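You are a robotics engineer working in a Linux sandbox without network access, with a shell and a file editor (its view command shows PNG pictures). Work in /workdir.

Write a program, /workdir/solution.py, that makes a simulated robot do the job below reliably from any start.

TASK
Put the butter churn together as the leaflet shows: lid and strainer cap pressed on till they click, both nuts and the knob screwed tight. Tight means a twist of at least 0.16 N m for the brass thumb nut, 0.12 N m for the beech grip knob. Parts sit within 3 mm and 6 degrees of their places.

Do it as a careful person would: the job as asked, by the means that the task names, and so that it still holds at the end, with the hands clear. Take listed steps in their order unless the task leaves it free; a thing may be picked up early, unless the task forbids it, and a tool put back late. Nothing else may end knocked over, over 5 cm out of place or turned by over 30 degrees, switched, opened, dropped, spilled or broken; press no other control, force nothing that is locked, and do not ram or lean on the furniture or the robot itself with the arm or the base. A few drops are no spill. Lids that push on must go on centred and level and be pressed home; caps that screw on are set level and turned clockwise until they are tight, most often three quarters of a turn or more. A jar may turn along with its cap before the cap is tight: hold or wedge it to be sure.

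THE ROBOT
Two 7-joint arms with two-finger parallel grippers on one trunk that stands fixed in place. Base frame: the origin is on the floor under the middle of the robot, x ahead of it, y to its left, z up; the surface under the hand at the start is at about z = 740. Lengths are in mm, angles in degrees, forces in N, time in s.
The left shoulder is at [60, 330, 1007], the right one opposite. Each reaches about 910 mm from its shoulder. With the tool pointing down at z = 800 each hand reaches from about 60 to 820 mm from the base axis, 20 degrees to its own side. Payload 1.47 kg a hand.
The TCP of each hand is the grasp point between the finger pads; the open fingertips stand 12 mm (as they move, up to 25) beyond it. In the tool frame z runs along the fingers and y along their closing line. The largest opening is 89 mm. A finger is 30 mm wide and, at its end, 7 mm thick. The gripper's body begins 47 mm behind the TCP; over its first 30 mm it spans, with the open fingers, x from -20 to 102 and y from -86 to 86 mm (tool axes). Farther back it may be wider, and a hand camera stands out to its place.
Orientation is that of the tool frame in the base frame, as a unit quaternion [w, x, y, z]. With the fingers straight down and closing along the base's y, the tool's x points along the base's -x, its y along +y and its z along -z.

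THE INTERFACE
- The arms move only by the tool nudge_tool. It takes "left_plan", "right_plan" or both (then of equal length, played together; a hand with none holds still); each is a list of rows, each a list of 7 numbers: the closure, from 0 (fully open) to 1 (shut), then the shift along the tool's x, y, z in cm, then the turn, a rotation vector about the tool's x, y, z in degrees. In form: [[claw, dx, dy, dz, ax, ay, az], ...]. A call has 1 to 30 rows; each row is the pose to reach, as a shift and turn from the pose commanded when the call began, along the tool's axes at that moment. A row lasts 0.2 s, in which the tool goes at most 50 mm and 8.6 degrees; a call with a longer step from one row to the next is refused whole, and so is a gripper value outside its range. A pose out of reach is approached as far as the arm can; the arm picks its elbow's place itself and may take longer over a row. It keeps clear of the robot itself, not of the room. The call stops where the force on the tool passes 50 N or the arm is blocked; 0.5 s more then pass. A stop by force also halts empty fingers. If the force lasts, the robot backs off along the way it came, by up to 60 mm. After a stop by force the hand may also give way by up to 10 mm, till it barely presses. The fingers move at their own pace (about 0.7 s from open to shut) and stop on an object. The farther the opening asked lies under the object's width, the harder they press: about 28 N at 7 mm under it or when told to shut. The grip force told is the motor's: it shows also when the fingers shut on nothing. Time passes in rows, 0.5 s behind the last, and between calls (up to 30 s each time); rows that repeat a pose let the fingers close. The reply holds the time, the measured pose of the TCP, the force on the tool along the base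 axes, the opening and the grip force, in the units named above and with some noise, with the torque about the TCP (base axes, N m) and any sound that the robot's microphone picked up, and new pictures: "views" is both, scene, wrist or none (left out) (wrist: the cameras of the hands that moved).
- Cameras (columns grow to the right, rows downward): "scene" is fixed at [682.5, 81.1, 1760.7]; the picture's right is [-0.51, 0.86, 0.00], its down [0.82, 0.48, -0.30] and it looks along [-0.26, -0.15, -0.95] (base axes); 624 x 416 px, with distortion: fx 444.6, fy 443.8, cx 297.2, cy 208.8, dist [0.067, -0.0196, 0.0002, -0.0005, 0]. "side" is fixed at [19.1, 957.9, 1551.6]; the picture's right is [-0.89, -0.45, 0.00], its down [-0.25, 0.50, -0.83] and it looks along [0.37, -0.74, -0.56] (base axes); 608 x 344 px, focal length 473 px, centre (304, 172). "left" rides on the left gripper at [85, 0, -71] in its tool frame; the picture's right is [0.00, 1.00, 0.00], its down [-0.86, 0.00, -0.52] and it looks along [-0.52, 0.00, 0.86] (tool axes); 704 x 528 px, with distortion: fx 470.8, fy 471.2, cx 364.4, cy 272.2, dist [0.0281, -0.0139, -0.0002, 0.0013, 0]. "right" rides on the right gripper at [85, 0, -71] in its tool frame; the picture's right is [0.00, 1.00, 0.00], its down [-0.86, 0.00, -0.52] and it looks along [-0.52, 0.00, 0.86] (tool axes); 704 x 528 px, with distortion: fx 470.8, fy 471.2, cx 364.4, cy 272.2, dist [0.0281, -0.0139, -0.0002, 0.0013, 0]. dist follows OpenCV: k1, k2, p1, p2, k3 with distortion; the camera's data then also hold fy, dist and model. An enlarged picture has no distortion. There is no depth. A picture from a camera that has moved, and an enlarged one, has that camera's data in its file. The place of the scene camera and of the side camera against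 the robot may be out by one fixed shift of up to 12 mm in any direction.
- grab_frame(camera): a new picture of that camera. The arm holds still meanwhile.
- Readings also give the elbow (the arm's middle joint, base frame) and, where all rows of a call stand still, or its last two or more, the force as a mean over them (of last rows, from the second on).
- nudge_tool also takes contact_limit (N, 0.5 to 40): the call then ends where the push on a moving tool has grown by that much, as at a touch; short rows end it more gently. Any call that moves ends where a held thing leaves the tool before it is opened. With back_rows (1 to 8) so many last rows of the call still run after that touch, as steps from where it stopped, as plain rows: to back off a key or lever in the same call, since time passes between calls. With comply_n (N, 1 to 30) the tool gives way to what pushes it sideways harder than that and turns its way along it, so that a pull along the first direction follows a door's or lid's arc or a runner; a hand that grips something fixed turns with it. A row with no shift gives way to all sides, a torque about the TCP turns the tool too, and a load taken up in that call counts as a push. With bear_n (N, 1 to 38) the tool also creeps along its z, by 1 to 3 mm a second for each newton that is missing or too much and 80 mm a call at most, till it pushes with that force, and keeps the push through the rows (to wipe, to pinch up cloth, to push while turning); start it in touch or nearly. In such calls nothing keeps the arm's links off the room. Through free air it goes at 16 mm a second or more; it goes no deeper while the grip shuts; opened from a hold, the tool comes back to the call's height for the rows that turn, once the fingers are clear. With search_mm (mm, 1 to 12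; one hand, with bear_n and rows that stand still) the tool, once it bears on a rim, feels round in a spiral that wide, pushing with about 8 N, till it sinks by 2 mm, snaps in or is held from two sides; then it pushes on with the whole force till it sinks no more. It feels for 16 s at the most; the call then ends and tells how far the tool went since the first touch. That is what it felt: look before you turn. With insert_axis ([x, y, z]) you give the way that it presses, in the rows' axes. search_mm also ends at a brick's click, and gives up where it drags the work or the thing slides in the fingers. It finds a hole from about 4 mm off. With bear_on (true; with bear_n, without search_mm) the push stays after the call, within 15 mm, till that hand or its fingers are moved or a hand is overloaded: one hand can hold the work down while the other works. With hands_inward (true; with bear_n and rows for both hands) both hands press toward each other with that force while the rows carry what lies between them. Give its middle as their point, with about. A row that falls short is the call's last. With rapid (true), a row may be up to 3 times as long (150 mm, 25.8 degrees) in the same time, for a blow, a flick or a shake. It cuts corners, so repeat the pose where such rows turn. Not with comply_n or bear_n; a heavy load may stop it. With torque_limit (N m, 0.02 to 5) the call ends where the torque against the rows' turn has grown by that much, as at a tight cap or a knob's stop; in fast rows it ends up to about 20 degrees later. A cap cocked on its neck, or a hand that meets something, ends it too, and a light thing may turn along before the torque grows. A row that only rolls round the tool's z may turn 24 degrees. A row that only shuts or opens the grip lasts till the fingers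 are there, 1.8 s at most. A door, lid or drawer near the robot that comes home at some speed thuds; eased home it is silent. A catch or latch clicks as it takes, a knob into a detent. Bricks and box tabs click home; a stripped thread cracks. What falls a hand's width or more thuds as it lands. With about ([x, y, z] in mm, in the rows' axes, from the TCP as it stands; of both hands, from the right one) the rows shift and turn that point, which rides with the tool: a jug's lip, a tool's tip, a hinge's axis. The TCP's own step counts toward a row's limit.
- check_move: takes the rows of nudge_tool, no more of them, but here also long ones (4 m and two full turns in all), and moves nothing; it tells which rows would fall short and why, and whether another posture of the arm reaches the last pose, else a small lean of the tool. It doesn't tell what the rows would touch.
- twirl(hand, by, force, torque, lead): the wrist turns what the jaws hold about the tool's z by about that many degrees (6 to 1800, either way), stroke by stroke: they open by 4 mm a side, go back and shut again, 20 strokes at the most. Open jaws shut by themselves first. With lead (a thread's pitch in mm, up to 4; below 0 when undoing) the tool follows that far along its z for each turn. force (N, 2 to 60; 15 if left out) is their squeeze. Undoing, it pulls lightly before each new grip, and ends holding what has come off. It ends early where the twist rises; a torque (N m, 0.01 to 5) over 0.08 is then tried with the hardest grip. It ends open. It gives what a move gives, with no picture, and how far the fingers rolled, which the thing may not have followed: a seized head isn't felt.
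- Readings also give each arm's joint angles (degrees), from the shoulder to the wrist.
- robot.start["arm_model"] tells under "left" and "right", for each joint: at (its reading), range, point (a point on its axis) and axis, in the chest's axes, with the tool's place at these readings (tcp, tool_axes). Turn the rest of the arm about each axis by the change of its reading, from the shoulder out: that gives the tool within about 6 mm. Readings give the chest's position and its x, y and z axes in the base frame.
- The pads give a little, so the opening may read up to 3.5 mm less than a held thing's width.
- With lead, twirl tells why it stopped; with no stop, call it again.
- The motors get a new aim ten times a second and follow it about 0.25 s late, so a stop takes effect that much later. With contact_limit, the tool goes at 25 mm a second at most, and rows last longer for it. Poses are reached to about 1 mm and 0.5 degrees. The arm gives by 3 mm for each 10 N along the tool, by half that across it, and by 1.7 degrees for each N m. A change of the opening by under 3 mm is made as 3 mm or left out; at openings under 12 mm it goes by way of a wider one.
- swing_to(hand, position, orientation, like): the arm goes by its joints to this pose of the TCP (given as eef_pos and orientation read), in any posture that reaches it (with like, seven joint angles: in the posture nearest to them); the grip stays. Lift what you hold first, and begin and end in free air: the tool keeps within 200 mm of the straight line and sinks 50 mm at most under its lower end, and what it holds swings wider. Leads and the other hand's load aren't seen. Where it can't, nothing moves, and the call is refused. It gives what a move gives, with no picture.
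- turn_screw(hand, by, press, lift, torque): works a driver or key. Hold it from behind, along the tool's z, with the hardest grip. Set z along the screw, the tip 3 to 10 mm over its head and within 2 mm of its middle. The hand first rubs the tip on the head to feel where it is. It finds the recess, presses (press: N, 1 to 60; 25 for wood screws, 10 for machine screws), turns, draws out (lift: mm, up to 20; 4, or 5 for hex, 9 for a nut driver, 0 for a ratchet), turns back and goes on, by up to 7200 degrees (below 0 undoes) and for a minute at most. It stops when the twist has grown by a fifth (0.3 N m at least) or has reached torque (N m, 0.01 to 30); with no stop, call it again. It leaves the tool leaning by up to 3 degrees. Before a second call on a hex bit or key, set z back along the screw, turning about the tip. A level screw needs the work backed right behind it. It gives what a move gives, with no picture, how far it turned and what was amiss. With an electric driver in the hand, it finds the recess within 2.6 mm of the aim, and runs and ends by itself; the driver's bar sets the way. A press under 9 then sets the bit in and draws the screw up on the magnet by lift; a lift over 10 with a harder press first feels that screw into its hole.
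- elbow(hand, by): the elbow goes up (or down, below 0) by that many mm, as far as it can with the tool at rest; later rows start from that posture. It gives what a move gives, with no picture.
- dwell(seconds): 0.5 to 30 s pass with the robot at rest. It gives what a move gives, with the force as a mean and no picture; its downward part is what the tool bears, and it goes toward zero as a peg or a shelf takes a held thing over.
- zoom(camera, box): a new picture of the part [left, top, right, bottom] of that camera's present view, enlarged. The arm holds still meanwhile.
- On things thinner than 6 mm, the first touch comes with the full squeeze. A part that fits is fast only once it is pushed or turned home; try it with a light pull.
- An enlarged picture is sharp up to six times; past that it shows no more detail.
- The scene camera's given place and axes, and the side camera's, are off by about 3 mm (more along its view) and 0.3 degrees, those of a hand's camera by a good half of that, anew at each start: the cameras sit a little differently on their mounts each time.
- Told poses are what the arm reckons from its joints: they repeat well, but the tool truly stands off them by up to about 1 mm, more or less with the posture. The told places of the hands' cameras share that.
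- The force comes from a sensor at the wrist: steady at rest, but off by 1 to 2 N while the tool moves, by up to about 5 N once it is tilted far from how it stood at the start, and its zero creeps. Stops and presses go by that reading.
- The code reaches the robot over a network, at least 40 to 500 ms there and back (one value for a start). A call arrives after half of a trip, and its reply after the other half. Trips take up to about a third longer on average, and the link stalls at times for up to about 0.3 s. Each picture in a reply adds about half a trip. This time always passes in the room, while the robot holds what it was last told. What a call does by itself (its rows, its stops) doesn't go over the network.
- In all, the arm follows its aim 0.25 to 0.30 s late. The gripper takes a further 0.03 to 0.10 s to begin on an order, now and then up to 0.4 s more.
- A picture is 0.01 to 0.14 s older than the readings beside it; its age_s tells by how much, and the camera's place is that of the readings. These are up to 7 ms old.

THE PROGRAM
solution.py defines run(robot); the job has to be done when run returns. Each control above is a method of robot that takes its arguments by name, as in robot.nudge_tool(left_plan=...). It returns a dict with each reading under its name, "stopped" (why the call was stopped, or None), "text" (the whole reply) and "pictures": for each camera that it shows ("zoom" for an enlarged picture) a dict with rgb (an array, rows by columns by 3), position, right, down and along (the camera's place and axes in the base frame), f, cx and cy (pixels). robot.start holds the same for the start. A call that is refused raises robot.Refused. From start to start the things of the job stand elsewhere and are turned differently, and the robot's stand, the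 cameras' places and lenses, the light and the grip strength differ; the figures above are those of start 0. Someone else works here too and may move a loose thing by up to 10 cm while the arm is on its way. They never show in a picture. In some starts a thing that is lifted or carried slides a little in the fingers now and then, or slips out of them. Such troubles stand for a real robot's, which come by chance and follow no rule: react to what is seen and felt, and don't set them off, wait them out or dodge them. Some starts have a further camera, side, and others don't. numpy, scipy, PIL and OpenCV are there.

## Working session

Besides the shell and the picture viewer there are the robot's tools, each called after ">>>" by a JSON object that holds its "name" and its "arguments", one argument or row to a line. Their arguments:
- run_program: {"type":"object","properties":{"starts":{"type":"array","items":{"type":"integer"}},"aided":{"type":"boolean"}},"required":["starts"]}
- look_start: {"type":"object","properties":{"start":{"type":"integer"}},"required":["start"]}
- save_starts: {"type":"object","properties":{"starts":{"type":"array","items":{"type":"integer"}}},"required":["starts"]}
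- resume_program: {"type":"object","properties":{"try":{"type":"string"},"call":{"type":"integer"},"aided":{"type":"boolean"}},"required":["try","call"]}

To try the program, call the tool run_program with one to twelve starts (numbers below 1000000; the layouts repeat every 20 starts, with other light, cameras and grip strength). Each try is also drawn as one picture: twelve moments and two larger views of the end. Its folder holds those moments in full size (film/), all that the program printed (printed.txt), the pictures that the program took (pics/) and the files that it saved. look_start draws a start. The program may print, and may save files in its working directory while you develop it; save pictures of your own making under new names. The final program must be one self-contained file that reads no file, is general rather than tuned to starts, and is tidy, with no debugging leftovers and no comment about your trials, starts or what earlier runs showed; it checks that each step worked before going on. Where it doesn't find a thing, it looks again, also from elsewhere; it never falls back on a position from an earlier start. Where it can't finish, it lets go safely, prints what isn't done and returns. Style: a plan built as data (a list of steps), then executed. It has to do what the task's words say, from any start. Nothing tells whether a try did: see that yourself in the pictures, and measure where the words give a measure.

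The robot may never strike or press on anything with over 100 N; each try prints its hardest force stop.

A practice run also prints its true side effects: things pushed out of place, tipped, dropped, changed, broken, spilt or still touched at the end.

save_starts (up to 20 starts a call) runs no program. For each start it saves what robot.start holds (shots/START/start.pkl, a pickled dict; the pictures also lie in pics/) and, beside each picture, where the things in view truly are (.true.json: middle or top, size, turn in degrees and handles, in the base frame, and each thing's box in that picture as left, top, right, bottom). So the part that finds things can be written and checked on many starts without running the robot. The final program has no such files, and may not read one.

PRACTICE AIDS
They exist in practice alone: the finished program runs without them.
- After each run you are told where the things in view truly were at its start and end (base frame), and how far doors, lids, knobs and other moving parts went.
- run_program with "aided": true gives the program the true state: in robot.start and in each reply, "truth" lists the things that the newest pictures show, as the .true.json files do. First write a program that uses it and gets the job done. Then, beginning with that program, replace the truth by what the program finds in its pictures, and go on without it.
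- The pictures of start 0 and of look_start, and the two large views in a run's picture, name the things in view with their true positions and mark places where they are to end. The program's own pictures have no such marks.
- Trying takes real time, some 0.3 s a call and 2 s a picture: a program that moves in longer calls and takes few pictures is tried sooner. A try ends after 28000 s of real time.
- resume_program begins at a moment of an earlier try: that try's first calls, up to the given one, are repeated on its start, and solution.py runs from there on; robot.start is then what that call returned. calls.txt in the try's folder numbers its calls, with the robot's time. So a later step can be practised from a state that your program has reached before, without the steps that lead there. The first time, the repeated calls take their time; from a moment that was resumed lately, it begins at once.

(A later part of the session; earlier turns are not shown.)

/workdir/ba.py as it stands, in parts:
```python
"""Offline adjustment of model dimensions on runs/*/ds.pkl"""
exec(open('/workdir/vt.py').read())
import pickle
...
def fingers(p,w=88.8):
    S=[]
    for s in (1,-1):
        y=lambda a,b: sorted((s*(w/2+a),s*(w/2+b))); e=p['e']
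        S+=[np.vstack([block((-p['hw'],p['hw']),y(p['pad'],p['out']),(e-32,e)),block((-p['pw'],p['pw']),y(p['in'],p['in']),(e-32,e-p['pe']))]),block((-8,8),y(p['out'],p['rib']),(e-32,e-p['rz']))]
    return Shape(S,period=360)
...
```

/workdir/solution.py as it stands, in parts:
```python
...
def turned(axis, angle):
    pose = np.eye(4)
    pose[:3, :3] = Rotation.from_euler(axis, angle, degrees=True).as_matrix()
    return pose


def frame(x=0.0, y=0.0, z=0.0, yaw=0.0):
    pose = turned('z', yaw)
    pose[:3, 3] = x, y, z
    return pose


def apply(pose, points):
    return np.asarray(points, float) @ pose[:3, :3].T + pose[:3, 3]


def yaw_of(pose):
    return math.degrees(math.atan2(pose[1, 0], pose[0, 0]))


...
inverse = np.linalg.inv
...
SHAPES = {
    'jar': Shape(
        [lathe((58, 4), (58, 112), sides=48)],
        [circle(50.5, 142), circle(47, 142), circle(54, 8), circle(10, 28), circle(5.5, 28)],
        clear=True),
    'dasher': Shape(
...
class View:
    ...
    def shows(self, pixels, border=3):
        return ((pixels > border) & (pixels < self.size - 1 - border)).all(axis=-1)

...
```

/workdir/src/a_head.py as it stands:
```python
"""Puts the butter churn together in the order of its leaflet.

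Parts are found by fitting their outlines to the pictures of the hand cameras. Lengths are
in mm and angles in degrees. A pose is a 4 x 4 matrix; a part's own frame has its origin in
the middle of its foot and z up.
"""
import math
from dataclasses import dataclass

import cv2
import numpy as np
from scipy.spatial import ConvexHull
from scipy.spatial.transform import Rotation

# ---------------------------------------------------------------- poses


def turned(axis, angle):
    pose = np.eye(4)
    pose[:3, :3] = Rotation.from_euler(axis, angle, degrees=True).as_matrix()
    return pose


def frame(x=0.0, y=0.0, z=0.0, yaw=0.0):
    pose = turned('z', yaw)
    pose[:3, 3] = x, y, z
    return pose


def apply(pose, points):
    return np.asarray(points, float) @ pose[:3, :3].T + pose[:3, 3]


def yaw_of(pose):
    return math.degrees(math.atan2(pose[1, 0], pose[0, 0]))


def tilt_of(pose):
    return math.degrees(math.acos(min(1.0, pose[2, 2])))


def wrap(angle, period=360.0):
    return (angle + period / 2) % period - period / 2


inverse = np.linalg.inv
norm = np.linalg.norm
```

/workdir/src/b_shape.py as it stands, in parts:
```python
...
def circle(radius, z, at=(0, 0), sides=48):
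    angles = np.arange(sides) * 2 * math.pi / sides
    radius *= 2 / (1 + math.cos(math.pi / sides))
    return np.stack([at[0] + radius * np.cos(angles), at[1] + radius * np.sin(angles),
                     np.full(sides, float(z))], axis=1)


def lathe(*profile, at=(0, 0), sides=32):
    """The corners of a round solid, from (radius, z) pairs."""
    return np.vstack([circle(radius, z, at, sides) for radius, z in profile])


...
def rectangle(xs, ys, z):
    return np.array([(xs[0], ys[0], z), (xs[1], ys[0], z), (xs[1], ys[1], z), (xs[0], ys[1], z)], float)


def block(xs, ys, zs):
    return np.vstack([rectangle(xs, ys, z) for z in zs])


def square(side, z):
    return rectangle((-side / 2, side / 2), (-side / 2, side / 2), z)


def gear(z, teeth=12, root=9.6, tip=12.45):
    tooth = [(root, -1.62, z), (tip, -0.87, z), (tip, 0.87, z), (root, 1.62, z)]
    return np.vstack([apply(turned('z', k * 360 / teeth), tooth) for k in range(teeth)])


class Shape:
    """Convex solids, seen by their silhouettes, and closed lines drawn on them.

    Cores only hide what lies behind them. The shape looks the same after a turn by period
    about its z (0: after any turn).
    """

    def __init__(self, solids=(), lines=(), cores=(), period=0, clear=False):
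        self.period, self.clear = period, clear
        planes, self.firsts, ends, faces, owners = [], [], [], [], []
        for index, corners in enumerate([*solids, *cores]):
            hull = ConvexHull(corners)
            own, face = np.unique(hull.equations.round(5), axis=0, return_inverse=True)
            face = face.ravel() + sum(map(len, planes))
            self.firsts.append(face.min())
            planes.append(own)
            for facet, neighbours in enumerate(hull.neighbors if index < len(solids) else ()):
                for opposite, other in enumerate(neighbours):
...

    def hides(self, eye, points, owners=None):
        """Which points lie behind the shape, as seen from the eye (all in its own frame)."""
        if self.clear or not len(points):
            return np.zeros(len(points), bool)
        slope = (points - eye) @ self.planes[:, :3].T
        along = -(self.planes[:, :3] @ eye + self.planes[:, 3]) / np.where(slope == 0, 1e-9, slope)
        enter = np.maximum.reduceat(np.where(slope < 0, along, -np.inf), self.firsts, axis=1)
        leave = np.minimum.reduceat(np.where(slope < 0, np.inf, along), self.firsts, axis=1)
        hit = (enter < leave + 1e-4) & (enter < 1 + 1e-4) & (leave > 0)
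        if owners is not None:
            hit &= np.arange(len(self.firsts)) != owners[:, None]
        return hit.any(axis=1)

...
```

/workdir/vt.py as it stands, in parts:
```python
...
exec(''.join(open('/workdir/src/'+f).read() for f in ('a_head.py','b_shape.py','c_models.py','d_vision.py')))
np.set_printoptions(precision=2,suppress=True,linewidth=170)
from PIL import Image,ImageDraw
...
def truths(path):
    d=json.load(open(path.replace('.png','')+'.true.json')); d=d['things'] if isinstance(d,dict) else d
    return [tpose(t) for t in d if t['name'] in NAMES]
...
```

View /tmp/m.png

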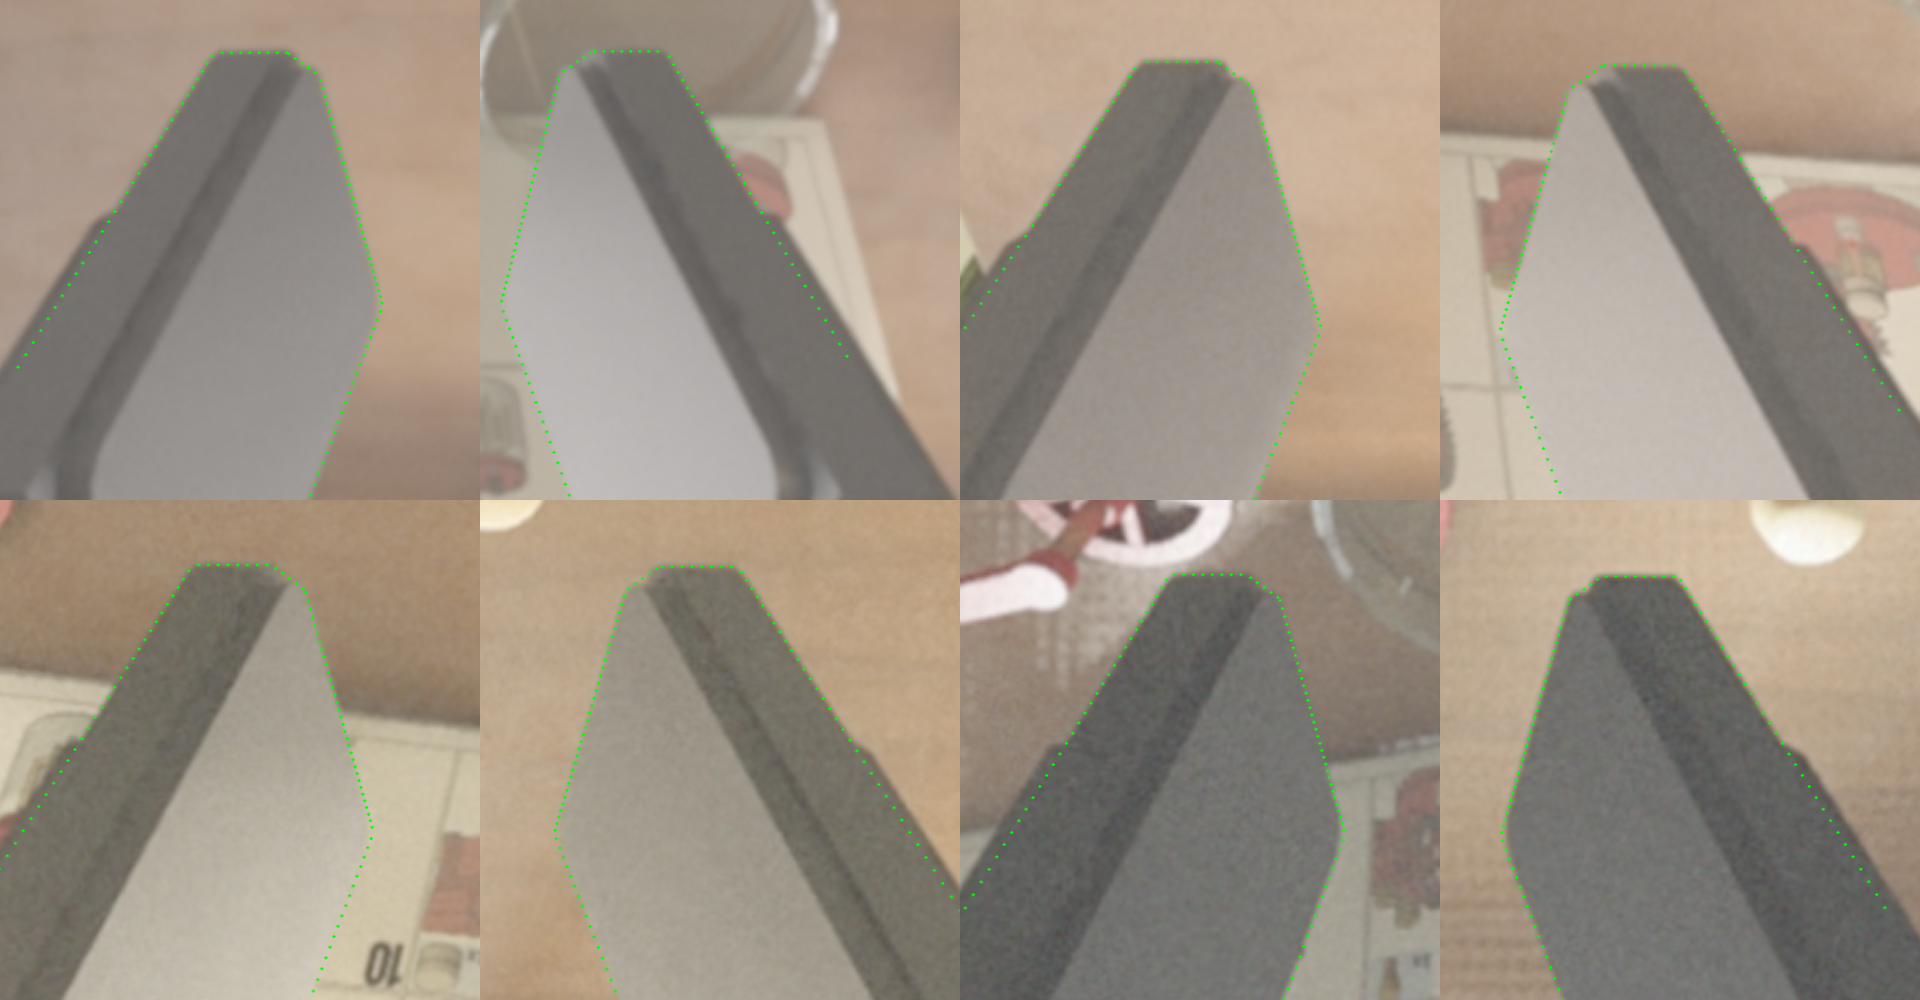

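```bash
cd /workdir
python3 - <<'E'
s=open('src/b_shape.py').read()
s=s.replace('''    Cores only hide what lies behind them. The shape looks the same after a turn by period
    about its z (0: after any turn).
    """

    def __init__(self, solids=(), lines=(), cores=(), period=0, clear=False):
        self.period, self.clear = period, clear
''','''    Cores only hide what lies behind them. The shape looks the same after a turn by period
    about its z (0: after any turn). It is recognised where that share of its outline shows.
    """

    def __init__(self, solids=(), lines=(), cores=(), period=0, share=0.5, clear=False):
        self.period, self.share, self.clear = period, share, clear
''')
s=s.replace('''    def hides(self''','''    def distance(self, points):
        """How near the nearest of the points comes to the shape, at the least."""
        heights = points @ self.planes[:, :3].T + self.planes[:, 3]
        return np.maximum.reduceat(heights, self.firsts, axis=1).min()

    def hides(self''')
open('src/b_shape.py','w').write(s)
E
cat > src/c_models.py <<'E'

STUDS = ((53.1, -24), (53.1, 24))
KNOB_STUD = (-34, 12)
STRAINER = (-14.1, -35.2)

JAR = Shape(
    [lathe((57.7, 5), (57.7, 112), sides=48)],
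    [circle(50.4, 138.2), circle(48, 141.6), circle(54.9, 5.9), circle(10.8, 27.2), circle(5.1, 27.2)],
    [lathe((57.7, 112), (50.4, 142))],
    share=0.2, clear=True)
DASHER = Shape(
    [block((-37.5, 37.5), (-3, 3), (26.5, 92.7)), block((-3, 3), (-37.5, 37.5), (26.5, 92.7)),
     lathe((8.5, 24.6), (8.5, 114), (7.5, 115)), lathe((5, 115), (5, 142.6)),
     np.vstack([square(7.07, 142.6), square(7.07, 160.3), square(3.9, 163.5)])],
    period=90, share=0.3)
LID = Shape(
    [lathe((53, 0), (53, 14.8), (52, 15.8), sides=64), lathe((13.1, 15.8), (13.1, 19.5)),
     lathe((7.65, 15.8), (7.65, 24), (6.85, 24.8), at=STRAINER),
     lathe((3, 15.8), (3, 28), (2.3, 29), at=KNOB_STUD, sides=16),
     block((40.2, 66), (6.4, 35.2), (59.3, 70.4)), block((40.2, 66), (-35.2, -6.4), (59.3, 70.4)),
     np.vstack([rectangle((40.2, 66), (-35.2, 35.2), 59.3), rectangle((40.2, 66), (-11, 11), 40.2)]),
     *[lathe((3, 70.4), (3, 90.7), (2.3, 91.7), at=stud, sides=16) for stud in STUDS]],
    [circle(5.2, 19.5)],
    [block((37, 54), (-12, 12), (15.8, 40.2))],
    period=360, share=0.35)
WASHER = Shape([lathe((11.52, 0.85), (11.52, 2.76), (10.8, 3.05))], [circle(6.25, 3.05), circle(5.54, 2.3)])
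PINION = Shape([], [gear(15.8), square(7.8, 15.8)], [lathe((8.5, 0), (8.5, 15.8))], period=90)
WHEEL = Shape(
    [lathe((40.07, 4.4), (40.07, 9.2), sides=64), lathe((9, 9.2), (9, 24), (7, 26)),
     lathe((5, 26), (5, 54.5)), lathe((6.5, 54.5), (9, 57.4), (9, 66.2)),
     np.vstack([block((0, 0), (-8.2, 8.2), (60.1, 64.3)), block((52, 52), (-7.1, 7.1), (60.1, 64.3))]),
     lathe((7.1, 60.1), (6.9, 65.6), (11.4, 93), (11.3, 100.4), (11, 107.4), at=(52, 0))],
    [circle(30.8, 9.2)],
    period=360, share=0.4)
BAR = Shape(
    [block((-13, 13), (-35, 35), (0.7, 10)), lathe((6, 10), (6, 17.3), (4.2, 19.2))],
    [circle(3.65, 10, (0, -24), 24), circle(3.65, 10, (0, 24), 24)],
    period=180)
NUT = Shape([], [circle(10.5, 17.3), circle(3.32, 17.3, sides=24)],
            [lathe((8.3, 0), (8.3, 5)), lathe((11.2, 5), (11.2, 16))])
CAP = Shape([lathe((11.53, 0), (11.53, 14.8), (11.25, 15.7))])
KNOB = Shape([lathe((9.24, 21), (14.95, 35.8), (14.95, 47.6), (13.6, 50.5), (6, 55)), lathe((9, 0), (9.2, 21))])
BLOCK = Shape([block((-39.7, 39.7), (-39.7, 39.7), (0.5, 25.7))], period=90, share=0.4)
REST = Shape([block((-24.8, 24.8), (-19.8, 19.8), (0.5, 5.7)), block((-3.8, 3.8), (-19.8, 19.8), (5.7, 13.7))],
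             period=180, share=0.4)
LEAFLET = Shape([np.vstack([rectangle((-210, 210), (-96, 96), 0), rectangle((-210, 210), (30, 32), 265)])],
                [rectangle((-210, 210), (-96, -96), 0)], period=360, share=0.2)


def tip_reach(opening):
    """How far the fingertips stand beyond the TCP."""
    return float(np.interp(opening, [8, 16, 26, 36, 50, 70, 88.8], [25, 25.1, 24.9, 24.2, 22.7, 18.5, 12.2]))


def finger_shape(opening):
    """Both fingers at this opening, in the tool's frame."""
    tip, solids, cores = tip_reach(opening) + 0.4, [], []
    for side in (-1, 1):
        face, plate, back = (side * (opening / 2 + depth) for depth in (-0.26, 3.17, 9.1))
        solids.append(np.vstack([block((-13.6, 13.6), (plate, back), (tip - 32, tip)),
                                 block((-13.45, 13.45), (face, face), (tip - 32, tip - 2.55))]))
        cores += [block((-14, 14), (plate, back + 3 * side), (tip - 32, tip - 11.5)),
                  block((-15, 15), (face - side, back + 12 * side), (tip - 70, tip - 31))]
    return Shape(solids, cores=cores, period=360, share=0.5)


def hand_points(opening):
    """Points that fill the room which the hand needs as it comes in along its fingers."""
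    tip, points = tip_reach(opening), []
    for xs, across, front in (((-14, 14), opening / 2 + 14, tip), ((-20, 20), opening / 2 + 24, tip - 40),
                              ((-22, 22), 65, -36), ((20, 102), 26, -48), ((-48, 48), 48, -80)):
        spans = (xs, (-across, across), (-200, front))
        marks = [np.linspace(low, high, math.ceil((high - low) / 14) + 1) for low, high in spans]
        points.append(np.stack(np.meshgrid(*marks), axis=-1).reshape(-1, 3))
    return np.vstack(points)

E
python3 - <<'E'
s=open('/workdir/vt.py').read()
if 'SHAPES=' not in s:
    s=s.replace("np.set_printoptions","SHAPES={k:globals()[k.upper()] for k in 'jar dasher lid washer pinion wheel bar nut cap knob block rest leaflet'.split()}\nnp.set_printoptions",1)
open('/workdir/vt.py','w').write(s)
E
cat > /tmp/t12.py <<'E'
exec(open('/workdir/vt.py').read())
DOWN=np.diag([-1.,1,-1,1])
G={'dasher':((0,0,145),(0,90,180,270),26),'lid':((53.1,0,52),(90,270),44),'washer':((0,0,-2.5),(90,270),36),'pinion':((0,0,4),(0,90,180,270),38),'wheel':((24,0,56),(0,180),34),'bar':((0,0,4.5),(90,270),40),'nut':((0,0,4),range(0,360,30),36),'cap':((0,0,6),range(0,360,30),36),'knob':((0,0,31),range(0,360,30),44)}
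for s in range(20):
    T={}
    for ss in (s,100+s):
        for c in ('scene','left','right','side'):
            f='shots/%d/pics/000_%s'%(ss,c)
            if os.path.exists(f+'.true.json'):
                for k,p in truths(f): T[(k,round(p[0,3]/8) if k=='nut' else 0)]=p
    J=T[('jar',0)][:3,3]; out=[]
    for k in G:
        key=[q for q in T if q[0]==k][0]; p=T.pop(key)
        if k=='washer': p=frame(*p[:3,3],yaw_of(T[('rest',0)]))
        at,yaws,op=G[k]; hp=hand_points(op); cs=[]
        for y in yaws:
            tool=p@frame(*at,y)@DOWN@frame(0,0,-tip_reach(op))
            cs.append(min((SHAPES[q[0]].distance(apply(inverse(o)@tool,hp)),q[0]) for q,o in T.items() if not(k=='washer' and q[0]=='rest')))
        if k=='wheel': out.append('wheel %.0f %s / %.0f'%(cs[0][0],cs[0][1],cs[1][0]))
        elif max(cs)[0]<25: out.append('%s %.0f %s'%(k,*max(cs)))
        if k=='dasher': T[key]=frame(J[0],J[1],748)
        if k=='lid': T[key]=frame(J[0],J[1],870,-90)
        if k=='wheel': T[key]=frame(J[0],J[1],870,-90)@frame(13,0,67)@turned('y',90)
    print(s,('leaflet',0) in T,out)
E
python3 /tmp/t12.py
```

```text
0 False ['washer 8 wheel', 'wheel 39 lid / 50']
1 True ['washer 9 wheel', 'pinion 23 wheel', 'wheel 6 lid / 58', 'nut 20 rest']
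2 False ['wheel 43 lid / 94']
3 False ['pinion 25 lid', 'wheel 46 lid / 46', 'bar -3 wheel', 'nut 23 nut']
4 True ['pinion -2 lid', 'wheel 21 lid / 25']Traceback (most recent call last):
  File "/tmp/t12.py", line 14, in <module>
    if k=='washer': p=frame(*p[:3,3],yaw_of(T[('rest',0)]))
                                            ~^^^^^^^^^^^^
KeyError: ('rest', 0)
```

```bash
cd /workdir; sed -i "s/if k=='washer': p=frame(\*p\[:3,3\],yaw_of(T\[('rest',0)\]))/if k=='washer' and ('rest',0) in T: p=frame(*p[:3,3],yaw_of(T[('rest',0)]))/; s/        key=\[q for q in T if q\[0\]==k\]\[0\]; p=T.pop(key)/        key=[q for q in T if q[0]==k]\n        if not key: out.append('no '+k); continue\n        key=key[0]; p=T.pop(key)/" /tmp/t12.py; sed -i "s/print(s,('leaflet',0) in T,out)/print(s,('leaflet',0) in T,J[:2],out)/" /tmp/t12.py; python3 /tmp/t12.py
```

```text
0 False [532.  14.] ['washer 8 wheel', 'wheel 39 lid / 50']
1 True [523.  17.] ['washer 9 wheel', 'pinion 23 wheel', 'wheel 6 lid / 58', 'nut 20 rest']
2 False [510.  39.] ['wheel 43 lid / 94']
3 False [519.  27.] ['pinion 25 lid', 'wheel 46 lid / 46', 'bar -3 wheel', 'nut 23 nut']
4 True [481.  15.] ['pinion -2 lid', 'wheel 21 lid / 25']
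5 False [462.  33.] ['pinion 7 lid', 'wheel 36 lid / 47', 'bar 17 wheel']
6 False [522. -12.] ['pinion 8 jar', 'wheel 30 lid / 63']
7 False [512.  25.] ['wheel 33 lid / 67']
8 False [477.  34.] ['wheel 47 lid / 64', 'bar -8 wheel', 'cap 20 knob']
9 True [478.   3.] ['pinion 14 lid', 'wheel 24 lid / 31', 'bar -6 wheel']
10 False [490.  26.] ['washer -1 wheel', 'wheel 14 lid / 44']
11 False [530.  54.] ['lid 22 jar', 'washer 24 nut', 'pinion -1 lid', 'wheel 30 lid / 59', 'nut 24 rest', 'cap 20 block']
12 False [492. -12.] ['pinion 17 lid', 'wheel 22 lid / 66', 'bar 7 nut']
13 False [472.   1.] ['pinion 22 nut', 'wheel 21 lid / 21']
14 False [539.  22.] ['wheel -3 lid / 50']
15 False [483.  38.] ['pinion 14 lid', 'wheel 8 lid / 49', 'cap 20 block']
16 False [542.  25.] ['washer 24 wheel', 'wheel 63 rest / 63', 'cap 24 block']
17 False [486.   7.] ['wheel 23 lid / 23', 'bar 3 wheel', 'nut 5 wheel']
18 False [516.   3.] ['wheel 36 lid / 46', 'nut 18 nut']
19 False [487.   5.] ['pinion 20 lid', 'wheel 22 lid / 29']
```

```bash
cd /workdir; cat > /tmp/t12.py <<'E'
exec(open('/workdir/vt.py').read())
DOWN=np.diag([-1.,1,-1,1]); R=range(0,360,30); L=(0,15,-15,25,-25)
G={'dasher':((0,0,145),(0,90,180,270),26,(0,)),'lid':((53.1,0,52),(90,270),44,(0,)),'washer':((0,0,-2.5),(90,270,70,110,250,290),36,L),'pinion':((0,0,4),R,38,L),'wheel':((24,0,56),(0,),34,(0,-10)),'bar':((0,0,4.5),(90,270),40,L),'nut':((0,0,4),R,36,L),'cap':((0,0,6),R,36,L),'knob':((0,0,31),R,44,L)}
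def layout(s):
    T={}
    for ss in (s,100+s):
        for c in ('scene','left','right','side'):
            f='shots/%d/pics/000_%s'%(ss,c)
            if os.path.exists(f+'.true.json'):
                for k,p in truths(f): T[(k,round(p[0,3]/8) if k=='nut' else 0)]=p
    return T
LY=float(sys.argv[1])
for s in range(20):
    T=layout(s); J=T[('jar',0)][:3,3]; out=[]
    for k in list(G)+['nut']:
        key=[q for q in T if q[0]==k]
        if not key: out.append('no '+k); continue
        key=key[0]; p=T.pop(key)
        if k=='washer' and ('rest',0) in T: p=frame(*p[:3,3],yaw_of(T[('rest',0)]))
        at,yaws,op,leans=G[k]; hp=hand_points(op); cs=[]
        for l in leans:
          for y in yaws:
            tool=p@frame(*at,y)@frame(0,0,15*abs(np.sin(np.radians(l))))@turned('y',l)@DOWN@frame(0,0,-tip_reach(op))
            cs.append(min([(99,'',0,0)]+[(SHAPES[q[0]].distance(apply(inverse(o)@tool,hp)),q[0],y,l) for q,o in T.items() if not(k=='washer' and q[0]=='rest') and norm(o[:2,3]-p[:2,3])<SHAPES[q[0]].radius+200]))
          if max(cs)[0]>15: break
        if max(cs)[0]<15 or l: out.append('%s %.0f %s y%d l%d'%(k,*max(cs)))
        if k=='dasher': T[key]=frame(J[0],J[1],748)
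        if k=='lid': T[key]=frame(J[0],J[1],870,LY)
        if k=='wheel': T[key]=frame(J[0],J[1],870,LY)@frame(13,0,67)@turned('y',90)
    print(s,out)
E
python3 /tmp/t12.py -90 | grep -v '\[\]'; echo; python3 /tmp/t12.py -110 | grep -v '\[\]'
```

```text
0 ['washer 18 wheel y250 l15']
1 ['washer 16 nut y70 l15', 'wheel 6 lid y0 l0', 'nut 15 rest y0 l25']
3 ['bar 21 wheel y90 l-15']
4 ['pinion 28 wheel y180 l-15']
5 ['pinion 39 nut y180 l-15']
6 ['pinion 34 lid y60 l-15']
8 ['bar 15 wheel y90 l-15']
9 ['bar 17 nut y90 l-25']
10 ['washer 21 wheel y70 l15', 'wheel 14 lid y0 l0']
11 ['pinion 37 lid y150 l-15']
12 ['bar 8 nut y270 l25']
14 ['wheel -3 lid y0 l0']
15 ['pinion 23 lid y120 l-15', 'wheel 8 lid y0 l0']
17 ['bar 26 wheel y90 l-15', 'nut 27 wheel y120 l-15']

0 ['washer 18 wheel y250 l15']
1 ['washer 16 nut y70 l15', 'wheel 0 lid y0 l0', 'nut 15 rest y0 l25']
3 ['bar 32 wheel y90 l-15']
4 ['pinion 28 wheel y180 l-15', 'bar 26 wheel y270 l15']
5 ['pinion 41 lid y150 l-15']
6 ['pinion 25 lid y60 l-15']
8 ['bar 19 lid y270 l15']
9 ['bar 23 wheel y90 l-15']
10 ['washer 21 wheel y70 l15']
11 ['pinion 39 lid y150 l-15']
12 ['bar 8 nut y270 l25']
14 ['wheel -6 lid y0 l0']
15 ['pinion 25 lid y120 l-15', 'wheel 13 lid y0 l0', 'bar 33 wheel y90 l-15']
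17 ['nut 22 wheel y150 l-15']
19 ['pinion 19 lid y0 l15']
```

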